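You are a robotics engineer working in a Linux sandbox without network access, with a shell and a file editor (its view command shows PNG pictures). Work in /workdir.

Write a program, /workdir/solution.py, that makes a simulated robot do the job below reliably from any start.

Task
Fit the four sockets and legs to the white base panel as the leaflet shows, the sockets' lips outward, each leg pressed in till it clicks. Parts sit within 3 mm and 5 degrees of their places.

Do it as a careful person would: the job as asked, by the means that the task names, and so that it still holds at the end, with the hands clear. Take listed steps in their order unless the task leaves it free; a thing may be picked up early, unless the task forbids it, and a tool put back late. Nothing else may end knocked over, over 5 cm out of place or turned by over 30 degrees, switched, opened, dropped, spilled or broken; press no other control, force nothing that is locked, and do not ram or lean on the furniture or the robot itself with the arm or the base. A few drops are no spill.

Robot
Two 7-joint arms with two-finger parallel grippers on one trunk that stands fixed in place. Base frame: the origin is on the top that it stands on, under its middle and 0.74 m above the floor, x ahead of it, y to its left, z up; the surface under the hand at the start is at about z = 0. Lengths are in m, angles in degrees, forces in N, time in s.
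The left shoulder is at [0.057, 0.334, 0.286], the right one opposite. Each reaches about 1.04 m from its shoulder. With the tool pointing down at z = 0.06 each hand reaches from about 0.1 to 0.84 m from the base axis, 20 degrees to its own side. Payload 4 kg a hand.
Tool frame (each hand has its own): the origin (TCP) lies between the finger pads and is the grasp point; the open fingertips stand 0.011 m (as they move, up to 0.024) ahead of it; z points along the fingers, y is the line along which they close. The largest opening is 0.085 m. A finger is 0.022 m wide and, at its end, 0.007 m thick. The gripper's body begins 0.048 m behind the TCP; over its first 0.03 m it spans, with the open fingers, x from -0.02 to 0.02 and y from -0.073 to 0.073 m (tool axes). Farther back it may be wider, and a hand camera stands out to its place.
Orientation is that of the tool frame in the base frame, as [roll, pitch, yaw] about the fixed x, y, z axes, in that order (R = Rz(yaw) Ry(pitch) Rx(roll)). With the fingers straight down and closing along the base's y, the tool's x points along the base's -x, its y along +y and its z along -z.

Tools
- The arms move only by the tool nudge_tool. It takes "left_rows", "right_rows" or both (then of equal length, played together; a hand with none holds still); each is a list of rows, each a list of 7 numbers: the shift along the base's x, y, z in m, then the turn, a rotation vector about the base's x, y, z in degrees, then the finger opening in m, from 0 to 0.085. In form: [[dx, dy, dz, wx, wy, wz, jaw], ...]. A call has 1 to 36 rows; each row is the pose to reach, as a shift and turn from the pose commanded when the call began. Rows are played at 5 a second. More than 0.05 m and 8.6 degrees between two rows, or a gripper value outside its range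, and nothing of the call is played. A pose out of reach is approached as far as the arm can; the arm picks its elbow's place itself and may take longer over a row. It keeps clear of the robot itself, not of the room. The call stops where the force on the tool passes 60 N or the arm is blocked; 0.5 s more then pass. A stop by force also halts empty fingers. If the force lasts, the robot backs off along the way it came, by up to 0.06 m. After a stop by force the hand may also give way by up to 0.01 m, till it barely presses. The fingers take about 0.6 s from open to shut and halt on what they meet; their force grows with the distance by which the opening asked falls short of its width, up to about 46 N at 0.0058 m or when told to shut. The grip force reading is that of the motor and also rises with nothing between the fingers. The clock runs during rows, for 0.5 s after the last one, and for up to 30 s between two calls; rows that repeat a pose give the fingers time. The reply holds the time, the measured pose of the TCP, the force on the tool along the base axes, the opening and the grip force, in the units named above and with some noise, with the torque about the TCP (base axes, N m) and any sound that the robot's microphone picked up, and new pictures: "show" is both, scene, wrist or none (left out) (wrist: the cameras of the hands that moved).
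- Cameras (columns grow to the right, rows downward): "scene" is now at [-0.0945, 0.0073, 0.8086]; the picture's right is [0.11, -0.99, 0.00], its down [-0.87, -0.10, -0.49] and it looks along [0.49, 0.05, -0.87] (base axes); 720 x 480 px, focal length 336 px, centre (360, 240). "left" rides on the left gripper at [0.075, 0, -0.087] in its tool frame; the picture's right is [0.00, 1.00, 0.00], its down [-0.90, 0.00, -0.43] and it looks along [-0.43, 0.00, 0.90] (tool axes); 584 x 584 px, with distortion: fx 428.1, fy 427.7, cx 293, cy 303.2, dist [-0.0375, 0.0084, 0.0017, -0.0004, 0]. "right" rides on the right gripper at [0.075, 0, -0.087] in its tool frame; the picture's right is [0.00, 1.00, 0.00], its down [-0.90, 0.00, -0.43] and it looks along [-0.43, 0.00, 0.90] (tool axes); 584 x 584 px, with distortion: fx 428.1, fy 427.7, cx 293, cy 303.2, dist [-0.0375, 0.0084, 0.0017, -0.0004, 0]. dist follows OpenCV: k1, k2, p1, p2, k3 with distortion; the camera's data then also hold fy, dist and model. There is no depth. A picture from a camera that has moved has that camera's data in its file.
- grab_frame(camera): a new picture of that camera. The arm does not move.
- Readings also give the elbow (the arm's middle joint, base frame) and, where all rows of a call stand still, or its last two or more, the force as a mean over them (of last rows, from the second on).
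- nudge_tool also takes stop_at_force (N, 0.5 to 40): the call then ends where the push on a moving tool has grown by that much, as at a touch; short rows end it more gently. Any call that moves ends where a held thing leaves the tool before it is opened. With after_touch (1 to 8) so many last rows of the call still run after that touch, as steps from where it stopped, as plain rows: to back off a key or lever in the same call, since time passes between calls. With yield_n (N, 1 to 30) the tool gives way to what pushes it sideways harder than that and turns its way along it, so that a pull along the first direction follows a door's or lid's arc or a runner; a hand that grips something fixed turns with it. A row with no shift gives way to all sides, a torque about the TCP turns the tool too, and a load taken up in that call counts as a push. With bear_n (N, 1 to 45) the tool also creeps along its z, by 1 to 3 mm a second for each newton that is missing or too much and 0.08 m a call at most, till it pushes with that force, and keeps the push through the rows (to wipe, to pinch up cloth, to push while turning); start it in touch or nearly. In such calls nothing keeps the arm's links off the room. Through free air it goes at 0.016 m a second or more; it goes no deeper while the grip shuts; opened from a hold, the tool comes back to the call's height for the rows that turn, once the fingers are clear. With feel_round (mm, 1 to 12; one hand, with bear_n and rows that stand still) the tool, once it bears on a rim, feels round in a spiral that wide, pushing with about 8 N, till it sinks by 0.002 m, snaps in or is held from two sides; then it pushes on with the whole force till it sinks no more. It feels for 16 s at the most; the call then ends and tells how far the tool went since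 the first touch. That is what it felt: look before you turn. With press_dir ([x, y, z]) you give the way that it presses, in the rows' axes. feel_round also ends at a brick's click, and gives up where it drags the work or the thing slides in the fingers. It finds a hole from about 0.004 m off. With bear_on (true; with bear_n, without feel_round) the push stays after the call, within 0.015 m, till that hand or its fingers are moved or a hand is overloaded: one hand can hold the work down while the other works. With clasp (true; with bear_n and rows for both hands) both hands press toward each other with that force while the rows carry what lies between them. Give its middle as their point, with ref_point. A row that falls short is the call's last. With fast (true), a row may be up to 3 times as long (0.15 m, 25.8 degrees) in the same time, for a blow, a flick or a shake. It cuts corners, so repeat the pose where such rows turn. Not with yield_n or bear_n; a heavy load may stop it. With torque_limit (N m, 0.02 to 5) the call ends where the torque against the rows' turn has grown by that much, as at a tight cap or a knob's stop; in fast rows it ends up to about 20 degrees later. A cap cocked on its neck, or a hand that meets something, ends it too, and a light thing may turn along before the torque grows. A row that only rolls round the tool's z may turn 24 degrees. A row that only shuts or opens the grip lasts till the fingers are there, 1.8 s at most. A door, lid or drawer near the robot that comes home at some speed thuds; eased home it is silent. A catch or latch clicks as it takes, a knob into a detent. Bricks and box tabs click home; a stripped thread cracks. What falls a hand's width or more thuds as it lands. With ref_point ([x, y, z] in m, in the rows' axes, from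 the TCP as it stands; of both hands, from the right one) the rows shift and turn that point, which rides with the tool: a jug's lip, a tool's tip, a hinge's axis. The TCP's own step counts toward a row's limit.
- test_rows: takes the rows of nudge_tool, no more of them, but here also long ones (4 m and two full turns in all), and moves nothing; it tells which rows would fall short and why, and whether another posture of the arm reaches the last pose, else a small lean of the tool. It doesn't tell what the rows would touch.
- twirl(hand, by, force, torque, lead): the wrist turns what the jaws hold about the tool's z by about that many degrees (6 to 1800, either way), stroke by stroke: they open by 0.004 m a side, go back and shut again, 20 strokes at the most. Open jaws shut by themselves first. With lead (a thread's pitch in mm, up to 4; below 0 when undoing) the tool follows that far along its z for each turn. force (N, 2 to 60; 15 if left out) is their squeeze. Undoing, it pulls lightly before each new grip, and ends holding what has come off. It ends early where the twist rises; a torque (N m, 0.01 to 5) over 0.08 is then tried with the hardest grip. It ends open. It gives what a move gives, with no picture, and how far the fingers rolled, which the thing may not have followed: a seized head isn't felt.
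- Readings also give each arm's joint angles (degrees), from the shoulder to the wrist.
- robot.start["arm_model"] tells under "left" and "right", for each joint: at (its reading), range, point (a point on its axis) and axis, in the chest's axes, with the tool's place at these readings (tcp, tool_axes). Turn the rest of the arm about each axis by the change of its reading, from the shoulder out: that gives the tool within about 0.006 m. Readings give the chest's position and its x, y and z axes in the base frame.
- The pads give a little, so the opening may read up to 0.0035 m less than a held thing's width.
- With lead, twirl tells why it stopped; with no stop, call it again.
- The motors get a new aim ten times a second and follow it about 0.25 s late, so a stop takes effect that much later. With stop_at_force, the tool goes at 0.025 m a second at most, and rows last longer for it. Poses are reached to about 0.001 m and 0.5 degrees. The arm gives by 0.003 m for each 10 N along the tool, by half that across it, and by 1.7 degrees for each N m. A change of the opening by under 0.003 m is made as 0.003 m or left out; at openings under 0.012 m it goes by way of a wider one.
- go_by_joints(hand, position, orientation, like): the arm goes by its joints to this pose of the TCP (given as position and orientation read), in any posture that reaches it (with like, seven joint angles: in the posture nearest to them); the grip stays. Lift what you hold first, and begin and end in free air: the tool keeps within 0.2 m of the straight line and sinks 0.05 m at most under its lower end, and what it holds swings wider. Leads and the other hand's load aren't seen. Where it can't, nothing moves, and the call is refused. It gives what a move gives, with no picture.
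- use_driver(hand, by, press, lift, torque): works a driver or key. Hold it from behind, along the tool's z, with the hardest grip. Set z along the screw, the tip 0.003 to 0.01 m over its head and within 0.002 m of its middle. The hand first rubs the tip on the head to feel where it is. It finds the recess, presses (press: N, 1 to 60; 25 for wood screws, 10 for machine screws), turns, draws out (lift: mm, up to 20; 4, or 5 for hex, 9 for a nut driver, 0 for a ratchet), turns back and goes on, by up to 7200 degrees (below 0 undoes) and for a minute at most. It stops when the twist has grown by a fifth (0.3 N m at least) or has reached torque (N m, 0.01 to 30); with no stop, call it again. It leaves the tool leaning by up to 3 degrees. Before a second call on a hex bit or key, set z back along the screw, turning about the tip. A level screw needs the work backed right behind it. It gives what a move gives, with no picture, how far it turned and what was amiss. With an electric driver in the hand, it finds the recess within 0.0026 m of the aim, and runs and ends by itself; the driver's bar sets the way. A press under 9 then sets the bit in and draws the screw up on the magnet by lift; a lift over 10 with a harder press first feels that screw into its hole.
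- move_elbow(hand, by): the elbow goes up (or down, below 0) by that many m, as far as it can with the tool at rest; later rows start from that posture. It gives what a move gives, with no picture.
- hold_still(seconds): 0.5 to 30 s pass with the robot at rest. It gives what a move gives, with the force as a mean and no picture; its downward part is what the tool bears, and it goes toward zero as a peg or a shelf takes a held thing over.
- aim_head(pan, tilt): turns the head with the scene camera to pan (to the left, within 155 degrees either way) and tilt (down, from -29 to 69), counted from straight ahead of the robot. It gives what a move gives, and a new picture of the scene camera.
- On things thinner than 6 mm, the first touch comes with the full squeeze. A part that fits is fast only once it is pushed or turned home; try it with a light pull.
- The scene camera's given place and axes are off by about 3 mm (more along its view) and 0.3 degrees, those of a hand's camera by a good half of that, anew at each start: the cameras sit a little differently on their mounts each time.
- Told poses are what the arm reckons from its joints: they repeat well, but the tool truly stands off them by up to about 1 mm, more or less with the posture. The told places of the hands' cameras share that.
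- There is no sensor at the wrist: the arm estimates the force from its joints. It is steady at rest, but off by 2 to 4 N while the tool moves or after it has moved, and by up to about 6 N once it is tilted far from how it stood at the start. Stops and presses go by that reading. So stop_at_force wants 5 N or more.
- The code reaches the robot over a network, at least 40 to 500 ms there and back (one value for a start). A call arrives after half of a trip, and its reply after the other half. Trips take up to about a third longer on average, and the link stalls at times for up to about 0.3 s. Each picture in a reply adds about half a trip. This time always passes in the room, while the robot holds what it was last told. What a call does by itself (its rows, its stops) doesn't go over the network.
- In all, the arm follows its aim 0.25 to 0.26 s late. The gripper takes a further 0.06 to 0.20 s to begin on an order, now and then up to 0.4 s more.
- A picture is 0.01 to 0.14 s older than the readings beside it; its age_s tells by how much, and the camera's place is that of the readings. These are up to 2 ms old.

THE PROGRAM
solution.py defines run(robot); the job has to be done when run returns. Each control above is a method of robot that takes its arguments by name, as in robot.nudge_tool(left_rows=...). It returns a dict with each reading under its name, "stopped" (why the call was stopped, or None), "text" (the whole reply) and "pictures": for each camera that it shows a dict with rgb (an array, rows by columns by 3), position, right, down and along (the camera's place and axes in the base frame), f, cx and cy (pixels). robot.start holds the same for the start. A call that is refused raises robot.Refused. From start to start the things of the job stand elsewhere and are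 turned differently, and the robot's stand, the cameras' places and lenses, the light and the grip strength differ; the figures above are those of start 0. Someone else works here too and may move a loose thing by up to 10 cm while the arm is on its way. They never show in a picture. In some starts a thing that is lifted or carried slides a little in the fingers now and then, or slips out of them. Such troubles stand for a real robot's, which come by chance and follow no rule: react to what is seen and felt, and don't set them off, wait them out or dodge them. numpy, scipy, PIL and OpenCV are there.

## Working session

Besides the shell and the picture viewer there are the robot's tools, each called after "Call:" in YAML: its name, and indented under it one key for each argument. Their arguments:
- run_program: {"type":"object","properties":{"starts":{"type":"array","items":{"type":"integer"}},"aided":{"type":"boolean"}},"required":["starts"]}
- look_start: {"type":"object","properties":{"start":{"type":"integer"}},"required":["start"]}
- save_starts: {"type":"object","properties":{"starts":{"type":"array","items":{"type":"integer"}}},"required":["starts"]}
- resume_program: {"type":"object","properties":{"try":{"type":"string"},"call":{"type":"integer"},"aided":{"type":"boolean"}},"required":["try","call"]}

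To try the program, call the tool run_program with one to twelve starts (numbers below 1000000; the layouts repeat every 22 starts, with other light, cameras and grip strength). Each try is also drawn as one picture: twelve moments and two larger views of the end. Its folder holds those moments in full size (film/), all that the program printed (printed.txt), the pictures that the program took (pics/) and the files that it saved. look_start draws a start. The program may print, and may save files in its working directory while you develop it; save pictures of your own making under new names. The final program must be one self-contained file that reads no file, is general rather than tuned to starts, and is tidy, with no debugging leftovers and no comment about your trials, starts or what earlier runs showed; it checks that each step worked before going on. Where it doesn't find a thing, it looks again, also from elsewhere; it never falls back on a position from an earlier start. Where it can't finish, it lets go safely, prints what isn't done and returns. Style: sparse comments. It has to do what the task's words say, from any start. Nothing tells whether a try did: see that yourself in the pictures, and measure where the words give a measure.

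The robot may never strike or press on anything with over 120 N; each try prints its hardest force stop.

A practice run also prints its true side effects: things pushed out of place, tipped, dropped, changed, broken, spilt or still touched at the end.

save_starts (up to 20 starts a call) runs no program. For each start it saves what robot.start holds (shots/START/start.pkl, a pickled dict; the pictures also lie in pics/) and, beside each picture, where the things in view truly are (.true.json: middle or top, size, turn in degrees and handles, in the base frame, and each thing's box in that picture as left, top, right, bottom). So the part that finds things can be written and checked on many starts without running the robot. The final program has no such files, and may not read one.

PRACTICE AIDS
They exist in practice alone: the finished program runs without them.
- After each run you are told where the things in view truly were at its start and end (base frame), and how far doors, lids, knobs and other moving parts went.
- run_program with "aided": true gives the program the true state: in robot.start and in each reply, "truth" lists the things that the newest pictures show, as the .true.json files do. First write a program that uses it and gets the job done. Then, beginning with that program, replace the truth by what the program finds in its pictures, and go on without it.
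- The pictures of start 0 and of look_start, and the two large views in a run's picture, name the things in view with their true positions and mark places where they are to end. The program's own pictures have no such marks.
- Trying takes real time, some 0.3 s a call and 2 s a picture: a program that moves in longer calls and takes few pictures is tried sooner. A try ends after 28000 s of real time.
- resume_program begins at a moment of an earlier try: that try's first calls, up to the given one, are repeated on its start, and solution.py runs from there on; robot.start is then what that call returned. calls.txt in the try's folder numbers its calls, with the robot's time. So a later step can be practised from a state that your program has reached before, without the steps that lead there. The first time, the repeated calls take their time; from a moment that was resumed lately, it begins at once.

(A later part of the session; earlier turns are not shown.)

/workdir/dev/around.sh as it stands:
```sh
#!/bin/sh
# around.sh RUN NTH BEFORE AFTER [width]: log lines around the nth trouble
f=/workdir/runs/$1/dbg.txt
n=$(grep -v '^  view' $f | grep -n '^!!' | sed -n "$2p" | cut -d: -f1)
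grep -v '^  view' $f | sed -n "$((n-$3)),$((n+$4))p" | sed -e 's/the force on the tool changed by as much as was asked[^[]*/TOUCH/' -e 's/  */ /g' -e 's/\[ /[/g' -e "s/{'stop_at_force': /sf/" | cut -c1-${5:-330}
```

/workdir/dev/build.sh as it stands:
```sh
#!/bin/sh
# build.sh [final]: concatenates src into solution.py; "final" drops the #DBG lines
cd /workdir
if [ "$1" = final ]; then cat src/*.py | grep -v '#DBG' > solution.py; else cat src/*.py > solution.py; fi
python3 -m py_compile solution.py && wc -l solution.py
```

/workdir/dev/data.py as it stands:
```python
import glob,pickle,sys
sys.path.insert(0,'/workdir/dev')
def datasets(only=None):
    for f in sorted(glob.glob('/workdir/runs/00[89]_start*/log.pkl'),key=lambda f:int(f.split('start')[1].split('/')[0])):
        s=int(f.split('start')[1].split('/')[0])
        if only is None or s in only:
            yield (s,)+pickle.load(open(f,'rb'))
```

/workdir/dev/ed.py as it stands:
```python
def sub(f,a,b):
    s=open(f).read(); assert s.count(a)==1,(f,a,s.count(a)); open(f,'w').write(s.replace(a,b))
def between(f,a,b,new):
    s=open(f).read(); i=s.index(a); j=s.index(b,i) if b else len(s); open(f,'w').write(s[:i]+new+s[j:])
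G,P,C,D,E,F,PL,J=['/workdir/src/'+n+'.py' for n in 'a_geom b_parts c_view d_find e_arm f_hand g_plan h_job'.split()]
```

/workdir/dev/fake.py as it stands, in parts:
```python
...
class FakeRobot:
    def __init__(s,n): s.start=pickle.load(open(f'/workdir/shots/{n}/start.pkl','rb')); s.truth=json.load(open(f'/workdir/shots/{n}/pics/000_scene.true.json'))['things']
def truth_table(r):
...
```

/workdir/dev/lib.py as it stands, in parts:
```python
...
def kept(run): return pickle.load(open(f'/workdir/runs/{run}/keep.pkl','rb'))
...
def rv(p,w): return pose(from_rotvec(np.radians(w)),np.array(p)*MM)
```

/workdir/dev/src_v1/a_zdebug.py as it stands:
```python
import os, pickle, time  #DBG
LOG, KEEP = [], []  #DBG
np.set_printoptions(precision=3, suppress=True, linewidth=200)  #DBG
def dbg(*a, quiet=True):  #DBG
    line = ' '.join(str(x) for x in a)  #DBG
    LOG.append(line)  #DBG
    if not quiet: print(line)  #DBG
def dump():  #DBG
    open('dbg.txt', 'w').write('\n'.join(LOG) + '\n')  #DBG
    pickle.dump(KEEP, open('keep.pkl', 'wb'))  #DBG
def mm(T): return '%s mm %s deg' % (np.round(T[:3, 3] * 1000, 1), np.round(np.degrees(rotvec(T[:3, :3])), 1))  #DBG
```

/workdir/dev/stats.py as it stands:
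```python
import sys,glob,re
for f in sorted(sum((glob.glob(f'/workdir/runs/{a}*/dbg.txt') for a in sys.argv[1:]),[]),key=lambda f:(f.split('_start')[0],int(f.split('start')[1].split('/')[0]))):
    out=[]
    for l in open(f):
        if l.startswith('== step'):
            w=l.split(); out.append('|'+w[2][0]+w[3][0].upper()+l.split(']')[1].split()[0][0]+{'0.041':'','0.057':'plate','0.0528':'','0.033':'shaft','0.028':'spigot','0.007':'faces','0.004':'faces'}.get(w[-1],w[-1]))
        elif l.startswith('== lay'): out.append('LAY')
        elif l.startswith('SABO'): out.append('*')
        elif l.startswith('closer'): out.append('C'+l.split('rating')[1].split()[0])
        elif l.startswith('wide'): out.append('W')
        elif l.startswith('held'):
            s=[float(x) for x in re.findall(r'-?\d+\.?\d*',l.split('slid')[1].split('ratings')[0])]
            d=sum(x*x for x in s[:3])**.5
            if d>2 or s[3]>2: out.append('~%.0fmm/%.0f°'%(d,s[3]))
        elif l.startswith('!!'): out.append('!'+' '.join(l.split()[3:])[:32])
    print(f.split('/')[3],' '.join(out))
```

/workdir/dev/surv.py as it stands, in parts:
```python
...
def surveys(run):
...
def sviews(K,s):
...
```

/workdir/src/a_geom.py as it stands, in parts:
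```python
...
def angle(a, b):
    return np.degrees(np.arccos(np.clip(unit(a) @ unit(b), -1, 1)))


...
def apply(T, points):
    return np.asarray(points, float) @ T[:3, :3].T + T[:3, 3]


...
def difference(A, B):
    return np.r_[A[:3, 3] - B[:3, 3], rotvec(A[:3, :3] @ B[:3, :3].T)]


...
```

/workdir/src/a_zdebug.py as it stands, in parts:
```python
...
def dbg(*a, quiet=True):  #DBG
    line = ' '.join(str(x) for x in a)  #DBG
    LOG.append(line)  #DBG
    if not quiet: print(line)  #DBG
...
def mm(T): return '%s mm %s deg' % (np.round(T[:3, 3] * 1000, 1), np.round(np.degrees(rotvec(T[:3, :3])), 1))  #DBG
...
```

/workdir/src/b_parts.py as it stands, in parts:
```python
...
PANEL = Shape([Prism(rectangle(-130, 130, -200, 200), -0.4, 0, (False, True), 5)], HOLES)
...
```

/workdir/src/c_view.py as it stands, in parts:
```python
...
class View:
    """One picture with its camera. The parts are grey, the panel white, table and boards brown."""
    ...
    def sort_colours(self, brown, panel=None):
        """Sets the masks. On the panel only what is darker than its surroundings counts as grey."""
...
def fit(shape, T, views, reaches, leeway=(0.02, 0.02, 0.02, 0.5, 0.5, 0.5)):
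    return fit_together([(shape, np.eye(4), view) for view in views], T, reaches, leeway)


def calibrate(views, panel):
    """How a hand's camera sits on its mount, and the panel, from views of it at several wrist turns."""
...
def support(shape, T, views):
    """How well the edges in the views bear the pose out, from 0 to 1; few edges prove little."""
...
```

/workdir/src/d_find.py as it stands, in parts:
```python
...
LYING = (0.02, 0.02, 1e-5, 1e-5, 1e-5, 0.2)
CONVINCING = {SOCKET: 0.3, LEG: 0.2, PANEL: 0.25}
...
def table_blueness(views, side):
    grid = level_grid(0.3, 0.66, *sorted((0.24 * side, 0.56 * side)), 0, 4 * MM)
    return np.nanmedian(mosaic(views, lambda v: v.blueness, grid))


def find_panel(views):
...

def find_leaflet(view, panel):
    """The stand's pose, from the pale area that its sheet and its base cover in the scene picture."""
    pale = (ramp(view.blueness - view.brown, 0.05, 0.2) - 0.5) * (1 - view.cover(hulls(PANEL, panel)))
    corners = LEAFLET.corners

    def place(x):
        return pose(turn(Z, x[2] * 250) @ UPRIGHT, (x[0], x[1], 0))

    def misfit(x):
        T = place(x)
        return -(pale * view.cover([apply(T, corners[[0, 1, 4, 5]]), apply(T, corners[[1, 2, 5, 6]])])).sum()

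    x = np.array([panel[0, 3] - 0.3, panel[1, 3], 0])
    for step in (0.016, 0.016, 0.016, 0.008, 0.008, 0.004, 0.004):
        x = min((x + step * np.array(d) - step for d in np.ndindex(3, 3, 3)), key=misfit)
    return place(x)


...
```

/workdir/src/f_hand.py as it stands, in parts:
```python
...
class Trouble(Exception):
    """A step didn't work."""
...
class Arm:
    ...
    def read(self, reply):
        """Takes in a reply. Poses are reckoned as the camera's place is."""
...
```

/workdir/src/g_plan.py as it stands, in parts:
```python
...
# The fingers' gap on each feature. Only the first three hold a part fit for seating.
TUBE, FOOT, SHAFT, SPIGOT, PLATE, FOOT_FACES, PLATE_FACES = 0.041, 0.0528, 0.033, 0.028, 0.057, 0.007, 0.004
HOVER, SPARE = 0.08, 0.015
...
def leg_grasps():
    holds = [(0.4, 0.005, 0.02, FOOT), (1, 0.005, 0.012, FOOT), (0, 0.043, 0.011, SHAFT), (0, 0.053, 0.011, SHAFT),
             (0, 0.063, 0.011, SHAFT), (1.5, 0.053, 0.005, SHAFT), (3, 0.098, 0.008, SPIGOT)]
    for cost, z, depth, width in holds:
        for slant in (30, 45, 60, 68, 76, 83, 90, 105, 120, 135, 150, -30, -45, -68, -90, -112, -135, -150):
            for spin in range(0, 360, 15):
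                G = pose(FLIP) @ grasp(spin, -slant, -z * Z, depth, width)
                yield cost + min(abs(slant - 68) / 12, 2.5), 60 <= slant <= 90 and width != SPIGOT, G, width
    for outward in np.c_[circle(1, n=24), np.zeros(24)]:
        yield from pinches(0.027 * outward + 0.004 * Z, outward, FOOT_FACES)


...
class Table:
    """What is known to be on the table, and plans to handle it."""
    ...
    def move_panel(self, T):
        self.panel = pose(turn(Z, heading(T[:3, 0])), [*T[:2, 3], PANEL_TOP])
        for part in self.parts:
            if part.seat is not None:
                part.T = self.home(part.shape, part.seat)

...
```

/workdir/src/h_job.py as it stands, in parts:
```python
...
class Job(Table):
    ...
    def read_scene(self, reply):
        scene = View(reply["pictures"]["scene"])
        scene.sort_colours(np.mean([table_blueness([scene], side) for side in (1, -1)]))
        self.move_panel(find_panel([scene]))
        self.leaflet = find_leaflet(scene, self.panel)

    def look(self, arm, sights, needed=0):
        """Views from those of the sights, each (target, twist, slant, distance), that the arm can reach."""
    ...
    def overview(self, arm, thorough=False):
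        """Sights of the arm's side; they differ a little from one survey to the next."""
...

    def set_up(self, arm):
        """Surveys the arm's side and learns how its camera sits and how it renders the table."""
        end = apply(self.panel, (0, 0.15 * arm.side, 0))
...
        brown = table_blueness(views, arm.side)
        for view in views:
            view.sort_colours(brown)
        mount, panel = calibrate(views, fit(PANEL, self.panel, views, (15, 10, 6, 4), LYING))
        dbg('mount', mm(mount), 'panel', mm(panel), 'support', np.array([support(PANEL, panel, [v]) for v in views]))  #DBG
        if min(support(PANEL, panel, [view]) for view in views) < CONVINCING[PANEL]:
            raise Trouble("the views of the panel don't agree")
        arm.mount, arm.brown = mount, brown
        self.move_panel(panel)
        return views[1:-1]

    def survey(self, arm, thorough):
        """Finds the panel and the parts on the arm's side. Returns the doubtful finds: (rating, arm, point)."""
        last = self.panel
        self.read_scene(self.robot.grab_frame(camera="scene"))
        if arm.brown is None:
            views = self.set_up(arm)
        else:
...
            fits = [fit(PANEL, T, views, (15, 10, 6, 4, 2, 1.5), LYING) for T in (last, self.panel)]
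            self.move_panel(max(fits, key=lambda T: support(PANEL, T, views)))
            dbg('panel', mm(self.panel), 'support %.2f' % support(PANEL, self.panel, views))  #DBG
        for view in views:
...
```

Call:
run_program:
  starts: [1,2,3,4,6,7]

```text
start 1: the program ran to its end; ended at 1026 s after 314 calls; force stops 0; side effects: none; picture: runs/019_start1/film.png
truly, at the start (base frame, m): cabinet base panel middle [0.466, 0.005, 0.009], turned 92.0 degrees; leg socket middle [0.366, -0.448, 0.031], turned 58.0 degrees; leg socket middle [0.44, -0.27, 0.03], turned -70.0 degrees; leg socket middle [0.348, 0.301, 0.03], turned 48.0 degrees; leg socket middle [0.466, 0.465, 0.021], turned 137.0 degrees; plinth leg middle [0.539, -0.408, 0.041], turned 88.0 degrees; plinth leg middle [0.542, -0.318, 0.041], turned 88.0 degrees; plinth leg middle [0.56, 0.287, 0.041], turned 85.0 degrees; plinth leg middle [0.569, 0.376, 0.041], turned 85.0 degrees; leg parts board middle [0.495, 0.338, 0.02], turned 85.0 degrees; leg leaflet middle [0.155, 0.002, 0.133], turned 90.0 degrees; leg parts board middle [0.471, -0.361, 0.02], turned 88.0 degrees
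truly, at the end (base frame, m): cabinet base panel middle [0.466, 0.005, 0.009], turned 92.0 degrees; leg socket middle [0.556, -0.159, 0.028], turned -89.0 degrees; leg socket middle [0.385, -0.164, 0.028], turned -88.0 degrees; leg socket middle [0.377, 0.17, 0.028], turned 91.0 degrees; leg socket middle [0.547, 0.174, 0.028], turned 91.0 degrees; plinth leg middle [0.385, -0.147, 0.079], turned -179.0 degrees; plinth leg middle [0.555, -0.142, 0.079], turned 157.0 degrees; plinth leg middle [0.547, 0.157, 0.079], turned 176.0 degrees; plinth leg middle [0.377, 0.153, 0.079], turned 1.0 degrees; leg parts board middle [0.471, -0.361, 0.02], turned 88.0 degrees; leg parts board middle [0.495, 0.338, 0.02], turned 85.0 degrees
Trouble: tumbled
Trouble: tumbled
Trouble: tumbled
Trouble: tumbled
Done: four sockets and four legs are in.

start 2: the program ran to its end; ended at 829 s after 286 calls; force stops 0; side effects: none; picture: runs/019_start2/film.png
truly, at the start (base frame, m): cabinet base panel middle [0.479, 0.014, 0.009], turned 84.0 degrees; leg socket middle [0.481, -0.497, 0.022], turned 97.0 degrees; leg socket middle [0.323, -0.422, 0.024], turned 169.0 degrees; leg socket middle [0.437, 0.469, 0.021], turned -3.0 degrees; leg socket middle [0.328, 0.312, 0.025], turned -136.0 degrees; plinth leg middle [0.569, -0.382, 0.041], turned 110.0 degrees; plinth leg middle [0.538, -0.298, 0.041], turned 110.0 degrees; plinth leg middle [0.55, 0.295, 0.041], turned 90.0 degrees; plinth leg middle [0.55, 0.385, 0.041], turned 90.0 degrees; leg parts board middle [0.48, 0.34, 0.02], turned 90.0 degrees; leg parts board middle [0.488, -0.364, 0.02], turned 110.0 degrees; leg leaflet middle [0.18, -0.01, 0.133], turned 87.0 degrees
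truly, at the end (base frame, m): cabinet base panel middle [0.479, 0.014, 0.009], turned 84.0 degrees; leg socket middle [0.547, -0.16, 0.028], turned -95.0 degrees; leg socket middle [0.378, -0.144, 0.028], turned -96.0 degrees; leg socket middle [0.579, 0.171, 0.028], turned 85.0 degrees; leg socket middle [0.41, 0.188, 0.028], turned 84.0 degrees; plinth leg middle [0.38, -0.127, 0.079], turned -174.0 degrees; plinth leg middle [0.549, -0.144, 0.079], turned 163.0 degrees; plinth leg middle [0.578, 0.155, 0.079], turned -137.0 degrees; plinth leg middle [0.409, 0.171, 0.079], turned 6.0 degrees; leg parts board middle [0.488, -0.364, 0.02], turned 110.0 degrees; leg parts board middle [0.48, 0.34, 0.02], turned 90.0 degrees
Trouble: tumbled
Trouble: tumbled
Trouble: the fingers didn't get the leg
Done: four sockets and four legs are in.

start 3: the program ran to its end; ended at 909 s after 281 calls; force stops 0; side effects: none; picture: runs/019_start3/film.png
truly, at the start (base frame, m): cabinet base panel middle [0.438, -0.025, 0.009], turned 88.0 degrees; leg socket middle [0.561, -0.479, 0.021], turned -16.0 degrees; leg socket middle [0.397, -0.295, 0.035], turned 180.0 degrees; leg socket middle [0.392, 0.202, 0.025], turned 165.0 degrees; leg socket middle [0.335, 0.445, 0.021], turned 136.0 degrees; plinth leg middle [0.55, -0.385, 0.041], turned 90.0 degrees; plinth leg middle [0.55, -0.295, 0.041], turned 90.0 degrees; plinth leg middle [0.532, 0.267, 0.041], turned 88.0 degrees; plinth leg middle [0.535, 0.357, 0.041], turned 88.0 degrees; leg parts board middle [0.463, 0.314, 0.02], turned 88.0 degrees; leg parts board middle [0.48, -0.34, 0.02], turned 90.0 degrees; leg leaflet middle [0.168, 0.007, 0.133], turned 89.0 degrees
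truly, at the end (base frame, m): cabinet base panel middle [0.438, -0.025, 0.009], turned 88.0 degrees; leg socket middle [0.518, -0.194, 0.028], turned -92.0 degrees; leg socket middle [0.348, -0.189, 0.028], turned -92.0 degrees; leg socket middle [0.358, 0.143, 0.028], turned 88.0 degrees; leg socket middle [0.528, 0.139, 0.028], turned 88.0 degrees; plinth leg middle [0.349, -0.172, 0.079], turned -170.0 degrees; plinth leg middle [0.518, -0.178, 0.079], turned 154.0 degrees; plinth leg middle [0.528, 0.122, 0.079], turned 22.0 degrees; plinth leg middle [0.358, 0.127, 0.079], turned -79.0 degrees; leg parts board middle [0.48, -0.34, 0.02], turned 90.0 degrees; leg parts board middle [0.463, 0.314, 0.02], turned 88.0 degrees
Trouble: tumbled
Trouble: tumbled
Trouble: tumbled
Trouble: tumbled
Trouble: the leg left the fingers
Done: four sockets and four legs are in.

start 4: the program ran to its end; ended at 757 s after 248 calls; force stops 0; side effects: none; picture: runs/019_start4/film.png
truly, at the start (base frame, m): cabinet base panel middle [0.467, 0.013, 0.009], turned 92.0 degrees; leg socket middle [0.432, -0.208, 0.021], turned 179.0 degrees; leg socket middle [0.343, -0.493, 0.021], turned -130.0 degrees; leg socket middle [0.517, 0.477, 0.021], turned 165.0 degrees; leg socket middle [0.405, 0.313, 0.035], turned 106.0 degrees; plinth leg middle [0.524, -0.392, 0.041], turned 91.0 degrees; plinth leg middle [0.523, -0.302, 0.041], turned 91.0 degrees; plinth leg middle [0.569, 0.282, 0.041], turned 90.0 degrees; plinth leg middle [0.569, 0.372, 0.041], turned 90.0 degrees; leg parts board middle [0.454, -0.348, 0.02], turned 91.0 degrees; leg leaflet middle [0.178, -0.023, 0.133], turned 92.0 degrees; leg parts board middle [0.499, 0.327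, 0.02], turned 90.0 degrees
truly, at the end (base frame, m): cabinet base panel middle [0.467, 0.013, 0.009], turned 92.0 degrees; leg socket middle [0.387, -0.156, 0.028], turned -88.0 degrees; leg socket middle [0.558, -0.151, 0.028], turned -88.0 degrees; leg socket middle [0.377, 0.177, 0.028], turned 92.0 degrees; leg socket middle [0.547, 0.182, 0.028], turned 92.0 degrees; plinth leg middle [0.557, -0.134, 0.079], turned 158.0 degrees; plinth leg middle [0.378, 0.16, 0.079], turned 1.0 degrees; plinth leg middle [0.547, 0.166, 0.079], turned 27.0 degrees; plinth leg middle [0.387, -0.14, 0.079], turned -178.0 degrees; leg parts board middle [0.454, -0.348, 0.02], turned 91.0 degrees; leg parts board middle [0.499, 0.327, 0.02], turned 90.0 degrees
Trouble: tumbled
Trouble: the fingers didn't get the leg
Done: four sockets and four legs are in.

start 6: the program ran to its end; ended at 873 s after 304 calls; force stops 0; side effects: none; picture: runs/019_start6/film.png
truly, at the start (base frame, m): cabinet base panel middle [0.475, -0.017, 0.009], turned 94.0 degrees; leg socket middle [0.336, -0.419, 0.023], turned -152.0 degrees; leg socket middle [0.445, -0.254, 0.025], turned -143.0 degrees; leg socket middle [0.369, 0.446, 0.021], turned 175.0 degrees; leg socket middle [0.637, 0.156, 0.021], turned -49.0 degrees; plinth leg middle [0.584, -0.396, 0.041], turned 94.0 degrees; plinth leg middle [0.579, -0.306, 0.041], turned 94.0 degrees; plinth leg middle [0.547, 0.293, 0.041], turned 97.0 degrees; plinth leg middle [0.537, 0.382, 0.041], turned 97.0 degrees; leg parts board middle [0.512, -0.355, 0.02], turned 94.0 degrees; leg parts board middle [0.473, 0.33, 0.02], turned 97.0 degrees; leg leaflet middle [0.176, -0.01, 0.133], turned 93.0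 degrees
truly, at the end (base frame, m): cabinet base panel middle [0.475, -0.017, 0.009], turned 94.0 degrees; leg socket middle [0.571, -0.177, 0.028], turned -86.0 degrees; leg socket middle [0.401, -0.189, 0.028], turned -86.0 degrees; leg socket middle [0.38, 0.144, 0.028], turned 94.0 degrees; leg socket middle [0.55, 0.155, 0.028], turned 93.0 degrees; plinth leg middle [0.4, -0.172, 0.079], turned 73.0 degrees; plinth leg middle [0.57, -0.161, 0.079], turned 160.0 degrees; plinth leg middle [0.551, 0.138, 0.079], turned 16.0 degrees; plinth leg middle [0.381, 0.128, 0.079], turned -8.0 degrees; leg parts board middle [0.512, -0.355, 0.02], turned 94.0 degrees; leg parts board middle [0.473, 0.33, 0.02], turned 97.0 degrees
Trouble: the socket left the fingers
Trouble: tumbled
Trouble: the leg left the fingers
Trouble: the leg left the fingers
Trouble: the fingers didn't get the leg
Done: four sockets and four legs are in.

start 7: the program ran to its end; ended at 936 s after 304 calls; force stops 0; side effects: none; picture: runs/019_start7/film.png
truly, at the start (base frame, m): cabinet base panel middle [0.465, 0.0, 0.009], turned 90.0 degrees; leg socket middle [0.365, -0.413, 0.035], turned -145.0 degrees; leg socket middle [0.376, -0.264, 0.031], turned -65.0 degrees; leg socket middle [0.329, 0.292, 0.029], turned 84.0 degrees; leg socket middle [0.534, 0.224, 0.025], turned 5.0 degrees; plinth leg middle [0.553, -0.399, 0.041], turned 88.0 degrees; plinth leg middle [0.556, -0.309, 0.041], turned 88.0 degrees; plinth leg middle [0.55, 0.295, 0.041], turned 90.0 degrees; plinth leg middle [0.55, 0.385, 0.041], turned 90.0 degrees; leg parts board middle [0.48, 0.34, 0.02], turned 90.0 degrees; leg parts board middle [0.485, -0.352, 0.02],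 turned 88.0 degrees; leg leaflet middle [0.155, -0.014, 0.133], turned 90.0 degrees
truly, at the end (base frame, m): cabinet base panel middle [0.465, 0.0, 0.009], turned 90.0 degrees; leg socket middle [0.55, -0.167, 0.028], turned -90.0 degrees; leg socket middle [0.38, -0.167, 0.028], turned -90.0 degrees; leg socket middle [0.38, 0.166, 0.028], turned 90.0 degrees; leg socket middle [0.55, 0.166, 0.028], turned 90.0 degrees; plinth leg middle [0.38, -0.15, 0.079], turned -180.0 degrees; plinth leg middle [0.55, -0.15, 0.079], turned 155.0 degrees; plinth leg middle [0.55, 0.15, 0.079], turned 25.0 degrees; plinth leg middle [0.38, 0.15, 0.079], turned 0.0 degrees; leg parts board middle [0.485, -0.352, 0.02], turned 88.0 degrees; leg parts board middle [0.48, 0.34, 0.02], turned 90.0 degrees
Trouble: tumbled
Trouble: tumbled
Done: four sockets and four legs are in.
```

```bash
cd /workdir && python3 dev/stats.py 019; for r in 2:3 4:2 6:5; do dev/around.sh 019_start${r%:*} ${r#*:} 7 0 170 | grep "==\|lying\|gap" | sed 's/off \[[^]]*\]//; s/ q .*//' | tail -3; done; python3 - <<'EOF'
exec(open('/workdir/dev/lib.py').read()); exec(open('/workdir/dev/surv.py').read())
for run in sorted(glob.glob('/workdir/runs/019*')):
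    out=[]
    for l in open(run+'/dbg.txt'):
        if l.startswith('found socket') or (l.startswith('closer') and 'socket' in l):
            v=[float(x) for x in re.findall(r'-?\d+\.?\d*',l.split('socket')[1])]; a=angle(rv(v[:3],v[3:6])[:3,2],Z)
            if a>30: out.append('%s%.0f@%.0f,%.0f'%(l[0],a,v[0],v[1]))
    print(run[-8:],list(dict.fromkeys(out)))
EOF
```

```text
019_start1 |rS2 |lS1 * ! |lS1 * ! |lS1 |lS0 * ! C0.50 |rS3 |lSNfaces LAY C0.47 |lSN LAY |lS0 |lL1 * ! |lL1shaft |rL3 |lL0 |rL2
019_start2 |lS0 |rS2 |lS1 * ! |rS3 |lSNfaces LAY |lSN LAY |lS1 |lL1 * ! |lL1shaft |rL3 |rLNfaces !fingers didn't get the leg |lL0 |rL2
019_start3 |lS0 * ! |lS0 * ! |lS0 ~6mm/4° * ! |lS0 * ! |lS0 |rS2 |rS3 |lS1 |rL3 |lL1 |lL0 ~2mm/1° !leg left the fingers |lL0shaft |rL2
019_start4 |rS2 |lS0 * ! |lS1 |lS0 |rS3 |rLNfaces !fingers didn't get the leg |rLNspigot LAY |lL1 |lL0shaft |rL3 |lLNspigot LAY |rL2shaft
019_start6 |lS1 |rSNplate LAY |rS2 !socket left the fingers |rS2 |rS3 |lS0 ~1mm/4° ~2mm/5° |rL3 |lL1 |lL0 |rL2 * ! |rL2shaft !leg left the fingers |rL2 !leg left the fingers |rLNfaces !fingers didn't get the leg |rL2
019_start7 |lSNfaces LAY |lS1 |rS2 |rS3 * ! |rSNplate LAY |rSNplate LAY |rS3 * ! |rS3 |rSN LAY |lS0 |lL1 |rL3 |lL0 |rL2
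lying leg moved [-0.1 0.1 0.6 1.1 0.2 0. ] rating 0.40
 r t641.0 n8 [0.615 -0.367 0.08 ]  F [-0.2 -0.2 1.3] gap 0.0217 sf10}
 r t642.8 n4 [0.615 -0.367 0.08 ]  F [0. -0.2 1.3] gap 0.0122
lying leg moved [0. 0.1 0.2 0.4 -0.1 -0.1] rating 0.40
 r t294.9 n8 [0.571 -0.302 0.08 ]  F [-0.9 0.7 -0.7] gap 0.0226 sf10}
 r t296.8 n4 [0.572 -0.302 0.08 ]  F [-1.4 -0.2 -1.2] gap 0.0118
lying leg moved [0.3 0. 0.1 -0.3 0.1 0. ] rating 0.40
 r t721.2 n8 [0.336 -0.371 0.066]  F [0.2 -1. 0.3] gap 0.0224 sf10}
 r t723.0 n4 [0.336 -0.372 0.066]  F [0.3 -1.3 0.3] gap 0.0122
9_start1 ['c118@497,229', 'c108@470,-13']
9_start2 ['f106@550,238', 'f111@453,-12']
9_start3 []
9_start4 []
9_start6 []
9_start7 ['f45@333,274', 'f107@428,-19', 'f110@428,-16', 'f180@484,-242', 'f109@428,-18', 'f108@428,-19']
```

```bash
cd /workdir && python3 - <<'EOF'
exec(open('/workdir/dev/ed.py').read())
sub(PL,'0.057, 0.007, 0.004','0.057, 0.0115, 0.004')
sub(PL,'0.027 * outward + 0.004 * Z','0.027 * outward + 0.006 * Z')
EOF
sed -i "s/'0.007':'faces'/'0.0115':'faces'/" dev/stats.py; sed -i 's/^DROP, TUMBLE, ODD = .*#DBG/DROP, TUMBLE, ODD = 0.0, 0.0, 0.0  #DBG/' src/a_zdebug.py; dev/build.sh
```

```text
1663 solution.py
```

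Call:
save_starts:
  starts: [500,501,502,503,504,505,506,507,508,509,510,511,512,513,514,515,516,517,518,519]

```text
shots/500: start.pkl, pics/000_scene.true.json, pics/000_right.true.json, pics/000_left.true.json
shots/501: start.pkl, pics/000_scene.true.json, pics/000_right.true.json, pics/000_left.true.json
shots/502: start.pkl, pics/000_scene.true.json, pics/000_right.true.json, pics/000_left.true.json
shots/503: start.pkl, pics/000_scene.true.json, pics/000_right.true.json, pics/000_left.true.json
shots/504: start.pkl, pics/000_scene.true.json, pics/000_right.true.json, pics/000_left.true.json
shots/505: start.pkl, pics/000_scene.true.json, pics/000_right.true.json, pics/000_left.true.json
shots/506: start.pkl, pics/000_scene.true.json, pics/000_right.true.json, pics/000_left.true.json
shots/507: start.pkl, pics/000_scene.true.json, pics/000_right.true.json, pics/000_left.true.json
shots/508: start.pkl, pics/000_scene.true.json, pics/000_right.true.json, pics/000_left.true.json
shots/509: start.pkl, pics/000_scene.true.json, pics/000_right.true.json, pics/000_left.true.json
shots/510: start.pkl, pics/000_scene.true.json, pics/000_right.true.json, pics/000_left.true.json
shots/511: start.pkl, pics/000_scene.true.json, pics/000_right.true.json, pics/000_left.true.json
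shots/512: start.pkl, pics/000_scene.true.json, pics/000_right.true.json, pics/000_left.true.json
shots/513: start.pkl, pics/000_scene.true.json, pics/000_right.true.json, pics/000_left.true.json
shots/514: start.pkl, pics/000_scene.true.json, pics/000_right.true.json, pics/000_left.true.json
shots/515: start.pkl, pics/000_scene.true.json, pics/000_right.true.json, pics/000_left.true.json
shots/516: start.pkl, pics/000_scene.true.json, pics/000_right.true.json, pics/000_left.true.json
shots/517: start.pkl, pics/000_scene.true.json, pics/000_right.true.json, pics/000_left.true.json
shots/518: start.pkl, pics/000_scene.true.json, pics/000_right.true.json, pics/000_left.true.json
shots/519: start.pkl, pics/000_scene.true.json, pics/000_right.true.json, pics/000_left.true.json
```

Call:
save_starts:
  starts: [520,521,522,523,524,525,526,527,528,529,530,531,532,533,534,535,536,537,538,539]

```text
shots/520: start.pkl, pics/000_scene.true.json, pics/000_right.true.json, pics/000_left.true.json
shots/521: start.pkl, pics/000_scene.true.json, pics/000_right.true.json, pics/000_left.true.json
shots/522: start.pkl, pics/000_scene.true.json, pics/000_right.true.json, pics/000_left.true.json
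shots/523: start.pkl, pics/000_scene.true.json, pics/000_right.true.json, pics/000_left.true.json
shots/524: start.pkl, pics/000_scene.true.json, pics/000_right.true.json, pics/000_left.true.json
shots/525: start.pkl, pics/000_scene.true.json, pics/000_right.true.json, pics/000_left.true.json
shots/526: start.pkl, pics/000_scene.true.json, pics/000_right.true.json, pics/000_left.true.json
shots/527: start.pkl, pics/000_scene.true.json, pics/000_right.true.json, pics/000_left.true.json
shots/528: start.pkl, pics/000_scene.true.json, pics/000_right.true.json, pics/000_left.true.json
shots/529: start.pkl, pics/000_scene.true.json, pics/000_right.true.json, pics/000_left.true.json
shots/530: start.pkl, pics/000_scene.true.json, pics/000_right.true.json, pics/000_left.true.json
shots/531: start.pkl, pics/000_scene.true.json, pics/000_right.true.json, pics/000_left.true.json
shots/532: start.pkl, pics/000_scene.true.json, pics/000_right.true.json, pics/000_left.true.json
shots/533: start.pkl, pics/000_scene.true.json, pics/000_right.true.json, pics/000_left.true.json
shots/534: start.pkl, pics/000_scene.true.json, pics/000_right.true.json, pics/000_left.true.json
shots/535: start.pkl, pics/000_scene.true.json, pics/000_right.true.json, pics/000_left.true.json
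shots/536: start.pkl, pics/000_scene.true.json, pics/000_right.true.json, pics/000_left.true.json
shots/537: start.pkl, pics/000_scene.true.json, pics/000_right.true.json, pics/000_left.true.json
shots/538: start.pkl, pics/000_scene.true.json, pics/000_right.true.json, pics/000_left.true.json
shots/539: start.pkl, pics/000_scene.true.json, pics/000_right.true.json, pics/000_left.true.json
```

Call:
save_starts:
  starts: [540,541,542,543,544,545,546,547,548,549,550,551,552,553,554,555,556,557,558,559]

```text
shots/540: start.pkl, pics/000_scene.true.json, pics/000_right.true.json, pics/000_left.true.json
shots/541: start.pkl, pics/000_scene.true.json, pics/000_right.true.json, pics/000_left.true.json
shots/542: start.pkl, pics/000_scene.true.json, pics/000_right.true.json, pics/000_left.true.json
shots/543: start.pkl, pics/000_scene.true.json, pics/000_right.true.json, pics/000_left.true.json
shots/544: start.pkl, pics/000_scene.true.json, pics/000_right.true.json, pics/000_left.true.json
shots/545: start.pkl, pics/000_scene.true.json, pics/000_right.true.json, pics/000_left.true.json
shots/546: start.pkl, pics/000_scene.true.json, pics/000_right.true.json, pics/000_left.true.json
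shots/547: start.pkl, pics/000_scene.true.json, pics/000_right.true.json, pics/000_left.true.json
shots/548: start.pkl, pics/000_scene.true.json, pics/000_right.true.json, pics/000_left.true.json
shots/549: start.pkl, pics/000_scene.true.json, pics/000_right.true.json, pics/000_left.true.json
shots/550: start.pkl, pics/000_scene.true.json, pics/000_right.true.json, pics/000_left.true.json
shots/551: start.pkl, pics/000_scene.true.json, pics/000_right.true.json, pics/000_left.true.json
shots/552: start.pkl, pics/000_scene.true.json, pics/000_right.true.json, pics/000_left.true.json
shots/553: start.pkl, pics/000_scene.true.json, pics/000_right.true.json, pics/000_left.true.json
shots/554: start.pkl, pics/000_scene.true.json, pics/000_right.true.json, pics/000_left.true.json
shots/555: start.pkl, pics/000_scene.true.json, pics/000_right.true.json, pics/000_left.true.json
shots/556: start.pkl, pics/000_scene.true.json, pics/000_right.true.json, pics/000_left.true.json
shots/557: start.pkl, pics/000_scene.true.json, pics/000_right.true.json, pics/000_left.true.json
shots/558: start.pkl, pics/000_scene.true.json, pics/000_right.true.json, pics/000_left.true.json
shots/559: start.pkl, pics/000_scene.true.json, pics/000_right.true.json, pics/000_left.true.json
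```

```bash
cd /workdir && cat > dev/t_scene.py <<'EOF'
exec(open('/workdir/dev/lib.py').read()); exec(open('/workdir/dev/fake.py').read())
rows=[]
for n in range(500,560):
    r=FakeRobot(n); t=truth_table(r); j=Job.__new__(Job); Table.__init__(j); j.read_scene(r.start)
    d=difference(j.panel,t.panel); e=difference(j.leaflet,t.leaflet) if t.leaflet is not None else np.zeros(6)
    st=[]
    for h in ('left','right'):
        v=View(r.start['pictures'][h]); raw=r.start['pictures'][h]['rgb'].astype(np.float32).mean(2)
        lap=np.abs(cv2.Laplacian(raw,cv2.CV_32F)); st+= [np.median(v.light),np.median(lap),np.nanmedian(v.blueness[100:330])]
    rows.append([n,np.linalg.norm(d[:2])*1e3,abs(np.degrees(d[5])),np.linalg.norm(e[:2])*1e3,abs(np.degrees(e[5]))]+st)
R=np.array(rows); np.set_printoptions(precision=2)
print('max',R.max(0)); print('med',np.median(R,0)); print('min',R.min(0))
for c,name in ((1,'panel'),(3,'leaflet'),(6,'noise l'),(9,'noise r'),(7,'blue l'),(10,'blue r')): print(name,R[np.argsort(-R[:,c])[:4]][:,[0,c]].tolist())
for c,name in ((5,'dark l'),(8,'dark r'),(7,'brown l')): print(name,R[np.argsort(R[:,c])[:4]][:,[0,c]].round(2).tolist())
EOF
python3 dev/t_scene.py 2>&1 | sed -E 's/([0-9]\.[0-9]{2})[0-9]+/\1/g'
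```

```text
max [559.    16.2    0.78  16.86   1.   122.44   5.     0.18 138.28   5.     0.19]
med [529.5    5.64   0.23   4.83   0.    92.2    2.67   0.01  91.9    2.67   0.04]
min [500.     0.35   0.01   0.79   0.    62.9    1.33  -0.44  68.13   1.33  -0.28]
panel [[527.0, 16.20], [526.0, 12.74], [553.0, 10.56], [515.0, 10.32]]
leaflet [[527.0, 16.85], [528.0, 11.59], [526.0, 11.47], [553.0, 11.39]]
noise l [[527.0, 4.99], [513.0, 4.66], [523.0, 4.66], [551.0, 4.66]]
noise r [[524.0, 5.0], [539.0, 4.99], [514.0, 4.99], [522.0, 4.66]]
blue l [[526.0, 0.18], [516.0, 0.16], [535.0, 0.14], [555.0, 0.14]]
blue r [[518.0, 0.18], [539.0, 0.18], [558.0, 0.16], [555.0, 0.16]]
dark l [[554.0, 62.9], [528.0, 75.85], [513.0, 77.01], [553.0, 77.94]]
dark r [[508.0, 68.13], [545.0, 68.71], [506.0, 72.46], [532.0, 73.66]]
brown l [[544.0, -0.44], [519.0, -0.32], [505.0, -0.3], [527.0, -0.3]]
```

```bash
cd /workdir && python3 - <<'EOF'
exec(open('/workdir/dev/ed.py').read())
between(J,'    def set_up(self, arm):','        for view in views:\n            view.sort_colours(arm.brown, self.panel)','''    def set_up(self, arm):
        """Views the arm's side and learns how its camera sits and how it renders the table."""
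        end = apply(self.panel, (0, 0.15 * arm.side, 0))
        views = self.look(arm, [(end, -90, 15, 0.27)] + self.overview(arm) + [(end, 90, 15, 0.27)], 3)
        brown = table_blueness(views, arm.side)
        for view in views:
            view.sort_colours(brown)
        mount, panel = calibrate(views, best_panel(views, [self.panel]))
        dbg('mount', mm(mount), 'panel', mm(panel), 'support', np.array([support(PANEL, panel, [v]) for v in views]))  #DBG
        if np.median([support(PANEL, panel, [view]) for view in views]) < CONVINCING[PANEL]:
            raise Trouble("the views of the panel don't agree")
        arm.mount, arm.brown = mount, brown
        self.move_panel(panel)
        return views[1:-1]

    def survey(self, arm, thorough):
        """Finds the panel and the parts on the arm's side. Returns the doubtful finds: (rating, arm, point)."""
        last = self.panel
        self.read_scene(self.robot.grab_frame(camera="scene"))
        if arm.brown is None:
            views = self.set_up(arm)
        else:
            views = self.look(arm, self.overview(arm, thorough), 1)
            self.move_panel(best_panel(views, [last, self.panel]))
            dbg('panel', mm(self.panel), 'support %.2f' % support(PANEL, self.panel, views))  #DBG
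''')
sub(D,'''def find_leaflet(''','''def best_panel(views, guesses):
    """The panel's pose that the views bear out best, from the guesses and from a search."""
    fits = [fit(PANEL, T, views, (15, 10, 6, 4, 2, 1.5), LYING) for T in guesses + [find_panel(views)]]
    return max(fits, key=lambda T: support(PANEL, T, views))


def find_leaflet(''')
EOF
grep -h "^mount" runs/01[5-9]*/dbg.txt | sed 's/.*support//' | tr -d '[]' | awk '{m=9; for(i=1;i<=NF;i++) if($i<m) m=$i; print m}' | sort -n | head -5 | tr '\n' ' '; grep -h "^panel \[" runs/01[5-9]*/dbg.txt | awk '{print $NF}' | sort -n | head -5 | tr '\n' ' '
sed -i 's/if np.median(\[support(PANEL, panel, \[view\]) for view in views\]) < CONVINCING/if min(support(PANEL, panel, [view]) for view in views) < CONVINCING/' src/h_job.py
cat > dev/t_bp.py <<'EOF'
exec(open('/workdir/dev/lib.py').read()); exec(open('/workdir/dev/surv.py').read())
for run in ('018_start15','018_start16','019_start3'):
    K=kept(run)
    for s in surveys(run)[:3]+surveys(run)[-1:]:
        vs=sviews(K,s); t=time.time(); T=best_panel(vs,[]); print(run,(difference(T,s['panel'])*[1e3,1e3,1e3,57,57,57]).round(1),'%.1fs'%(time.time()-t))
EOF
python3 dev/t_bp.py; dev/build.sh
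```

```text
0.614 0.631 0.65 0.659 0.663 0.22 0.23 0.23 0.24 0.24 018_start15 [-291.2   33.7   -0.     0.     0.    -0.4] 0.2s
018_start15 [-0.   0.4 -0.  -0.   0.  -0. ] 0.2s
018_start15 [-290.1   28.1   -0.     0.     0.    -0.7] 0.2s
018_start15 [ 0. -0. -0. -0. -0. -0.] 0.2s
018_start16 [-0.1 -0.1 -0.   0.   0.  -0. ] 0.3s
018_start16 [-0.1 -0.  -0.  -0.   0.  -0. ] 0.3s
018_start16 [-0. -0. -0.  0.  0. -0.] 0.3s
018_start16 [-0. -0. -0. -0. -0. -0.] 0.3s
019_start3 [-298.7   14.2   -0.     0.     0.     1.1] 0.2s
019_start3 [-298.7   44.4   -0.    -0.     0.     1. ] 0.2s
019_start3 [-0.  0. -0.  0. -0.  0.] 0.3s
019_start3 [-0.  0.  0.  0.  0. -0.] 0.3s
1668 solution.py
```

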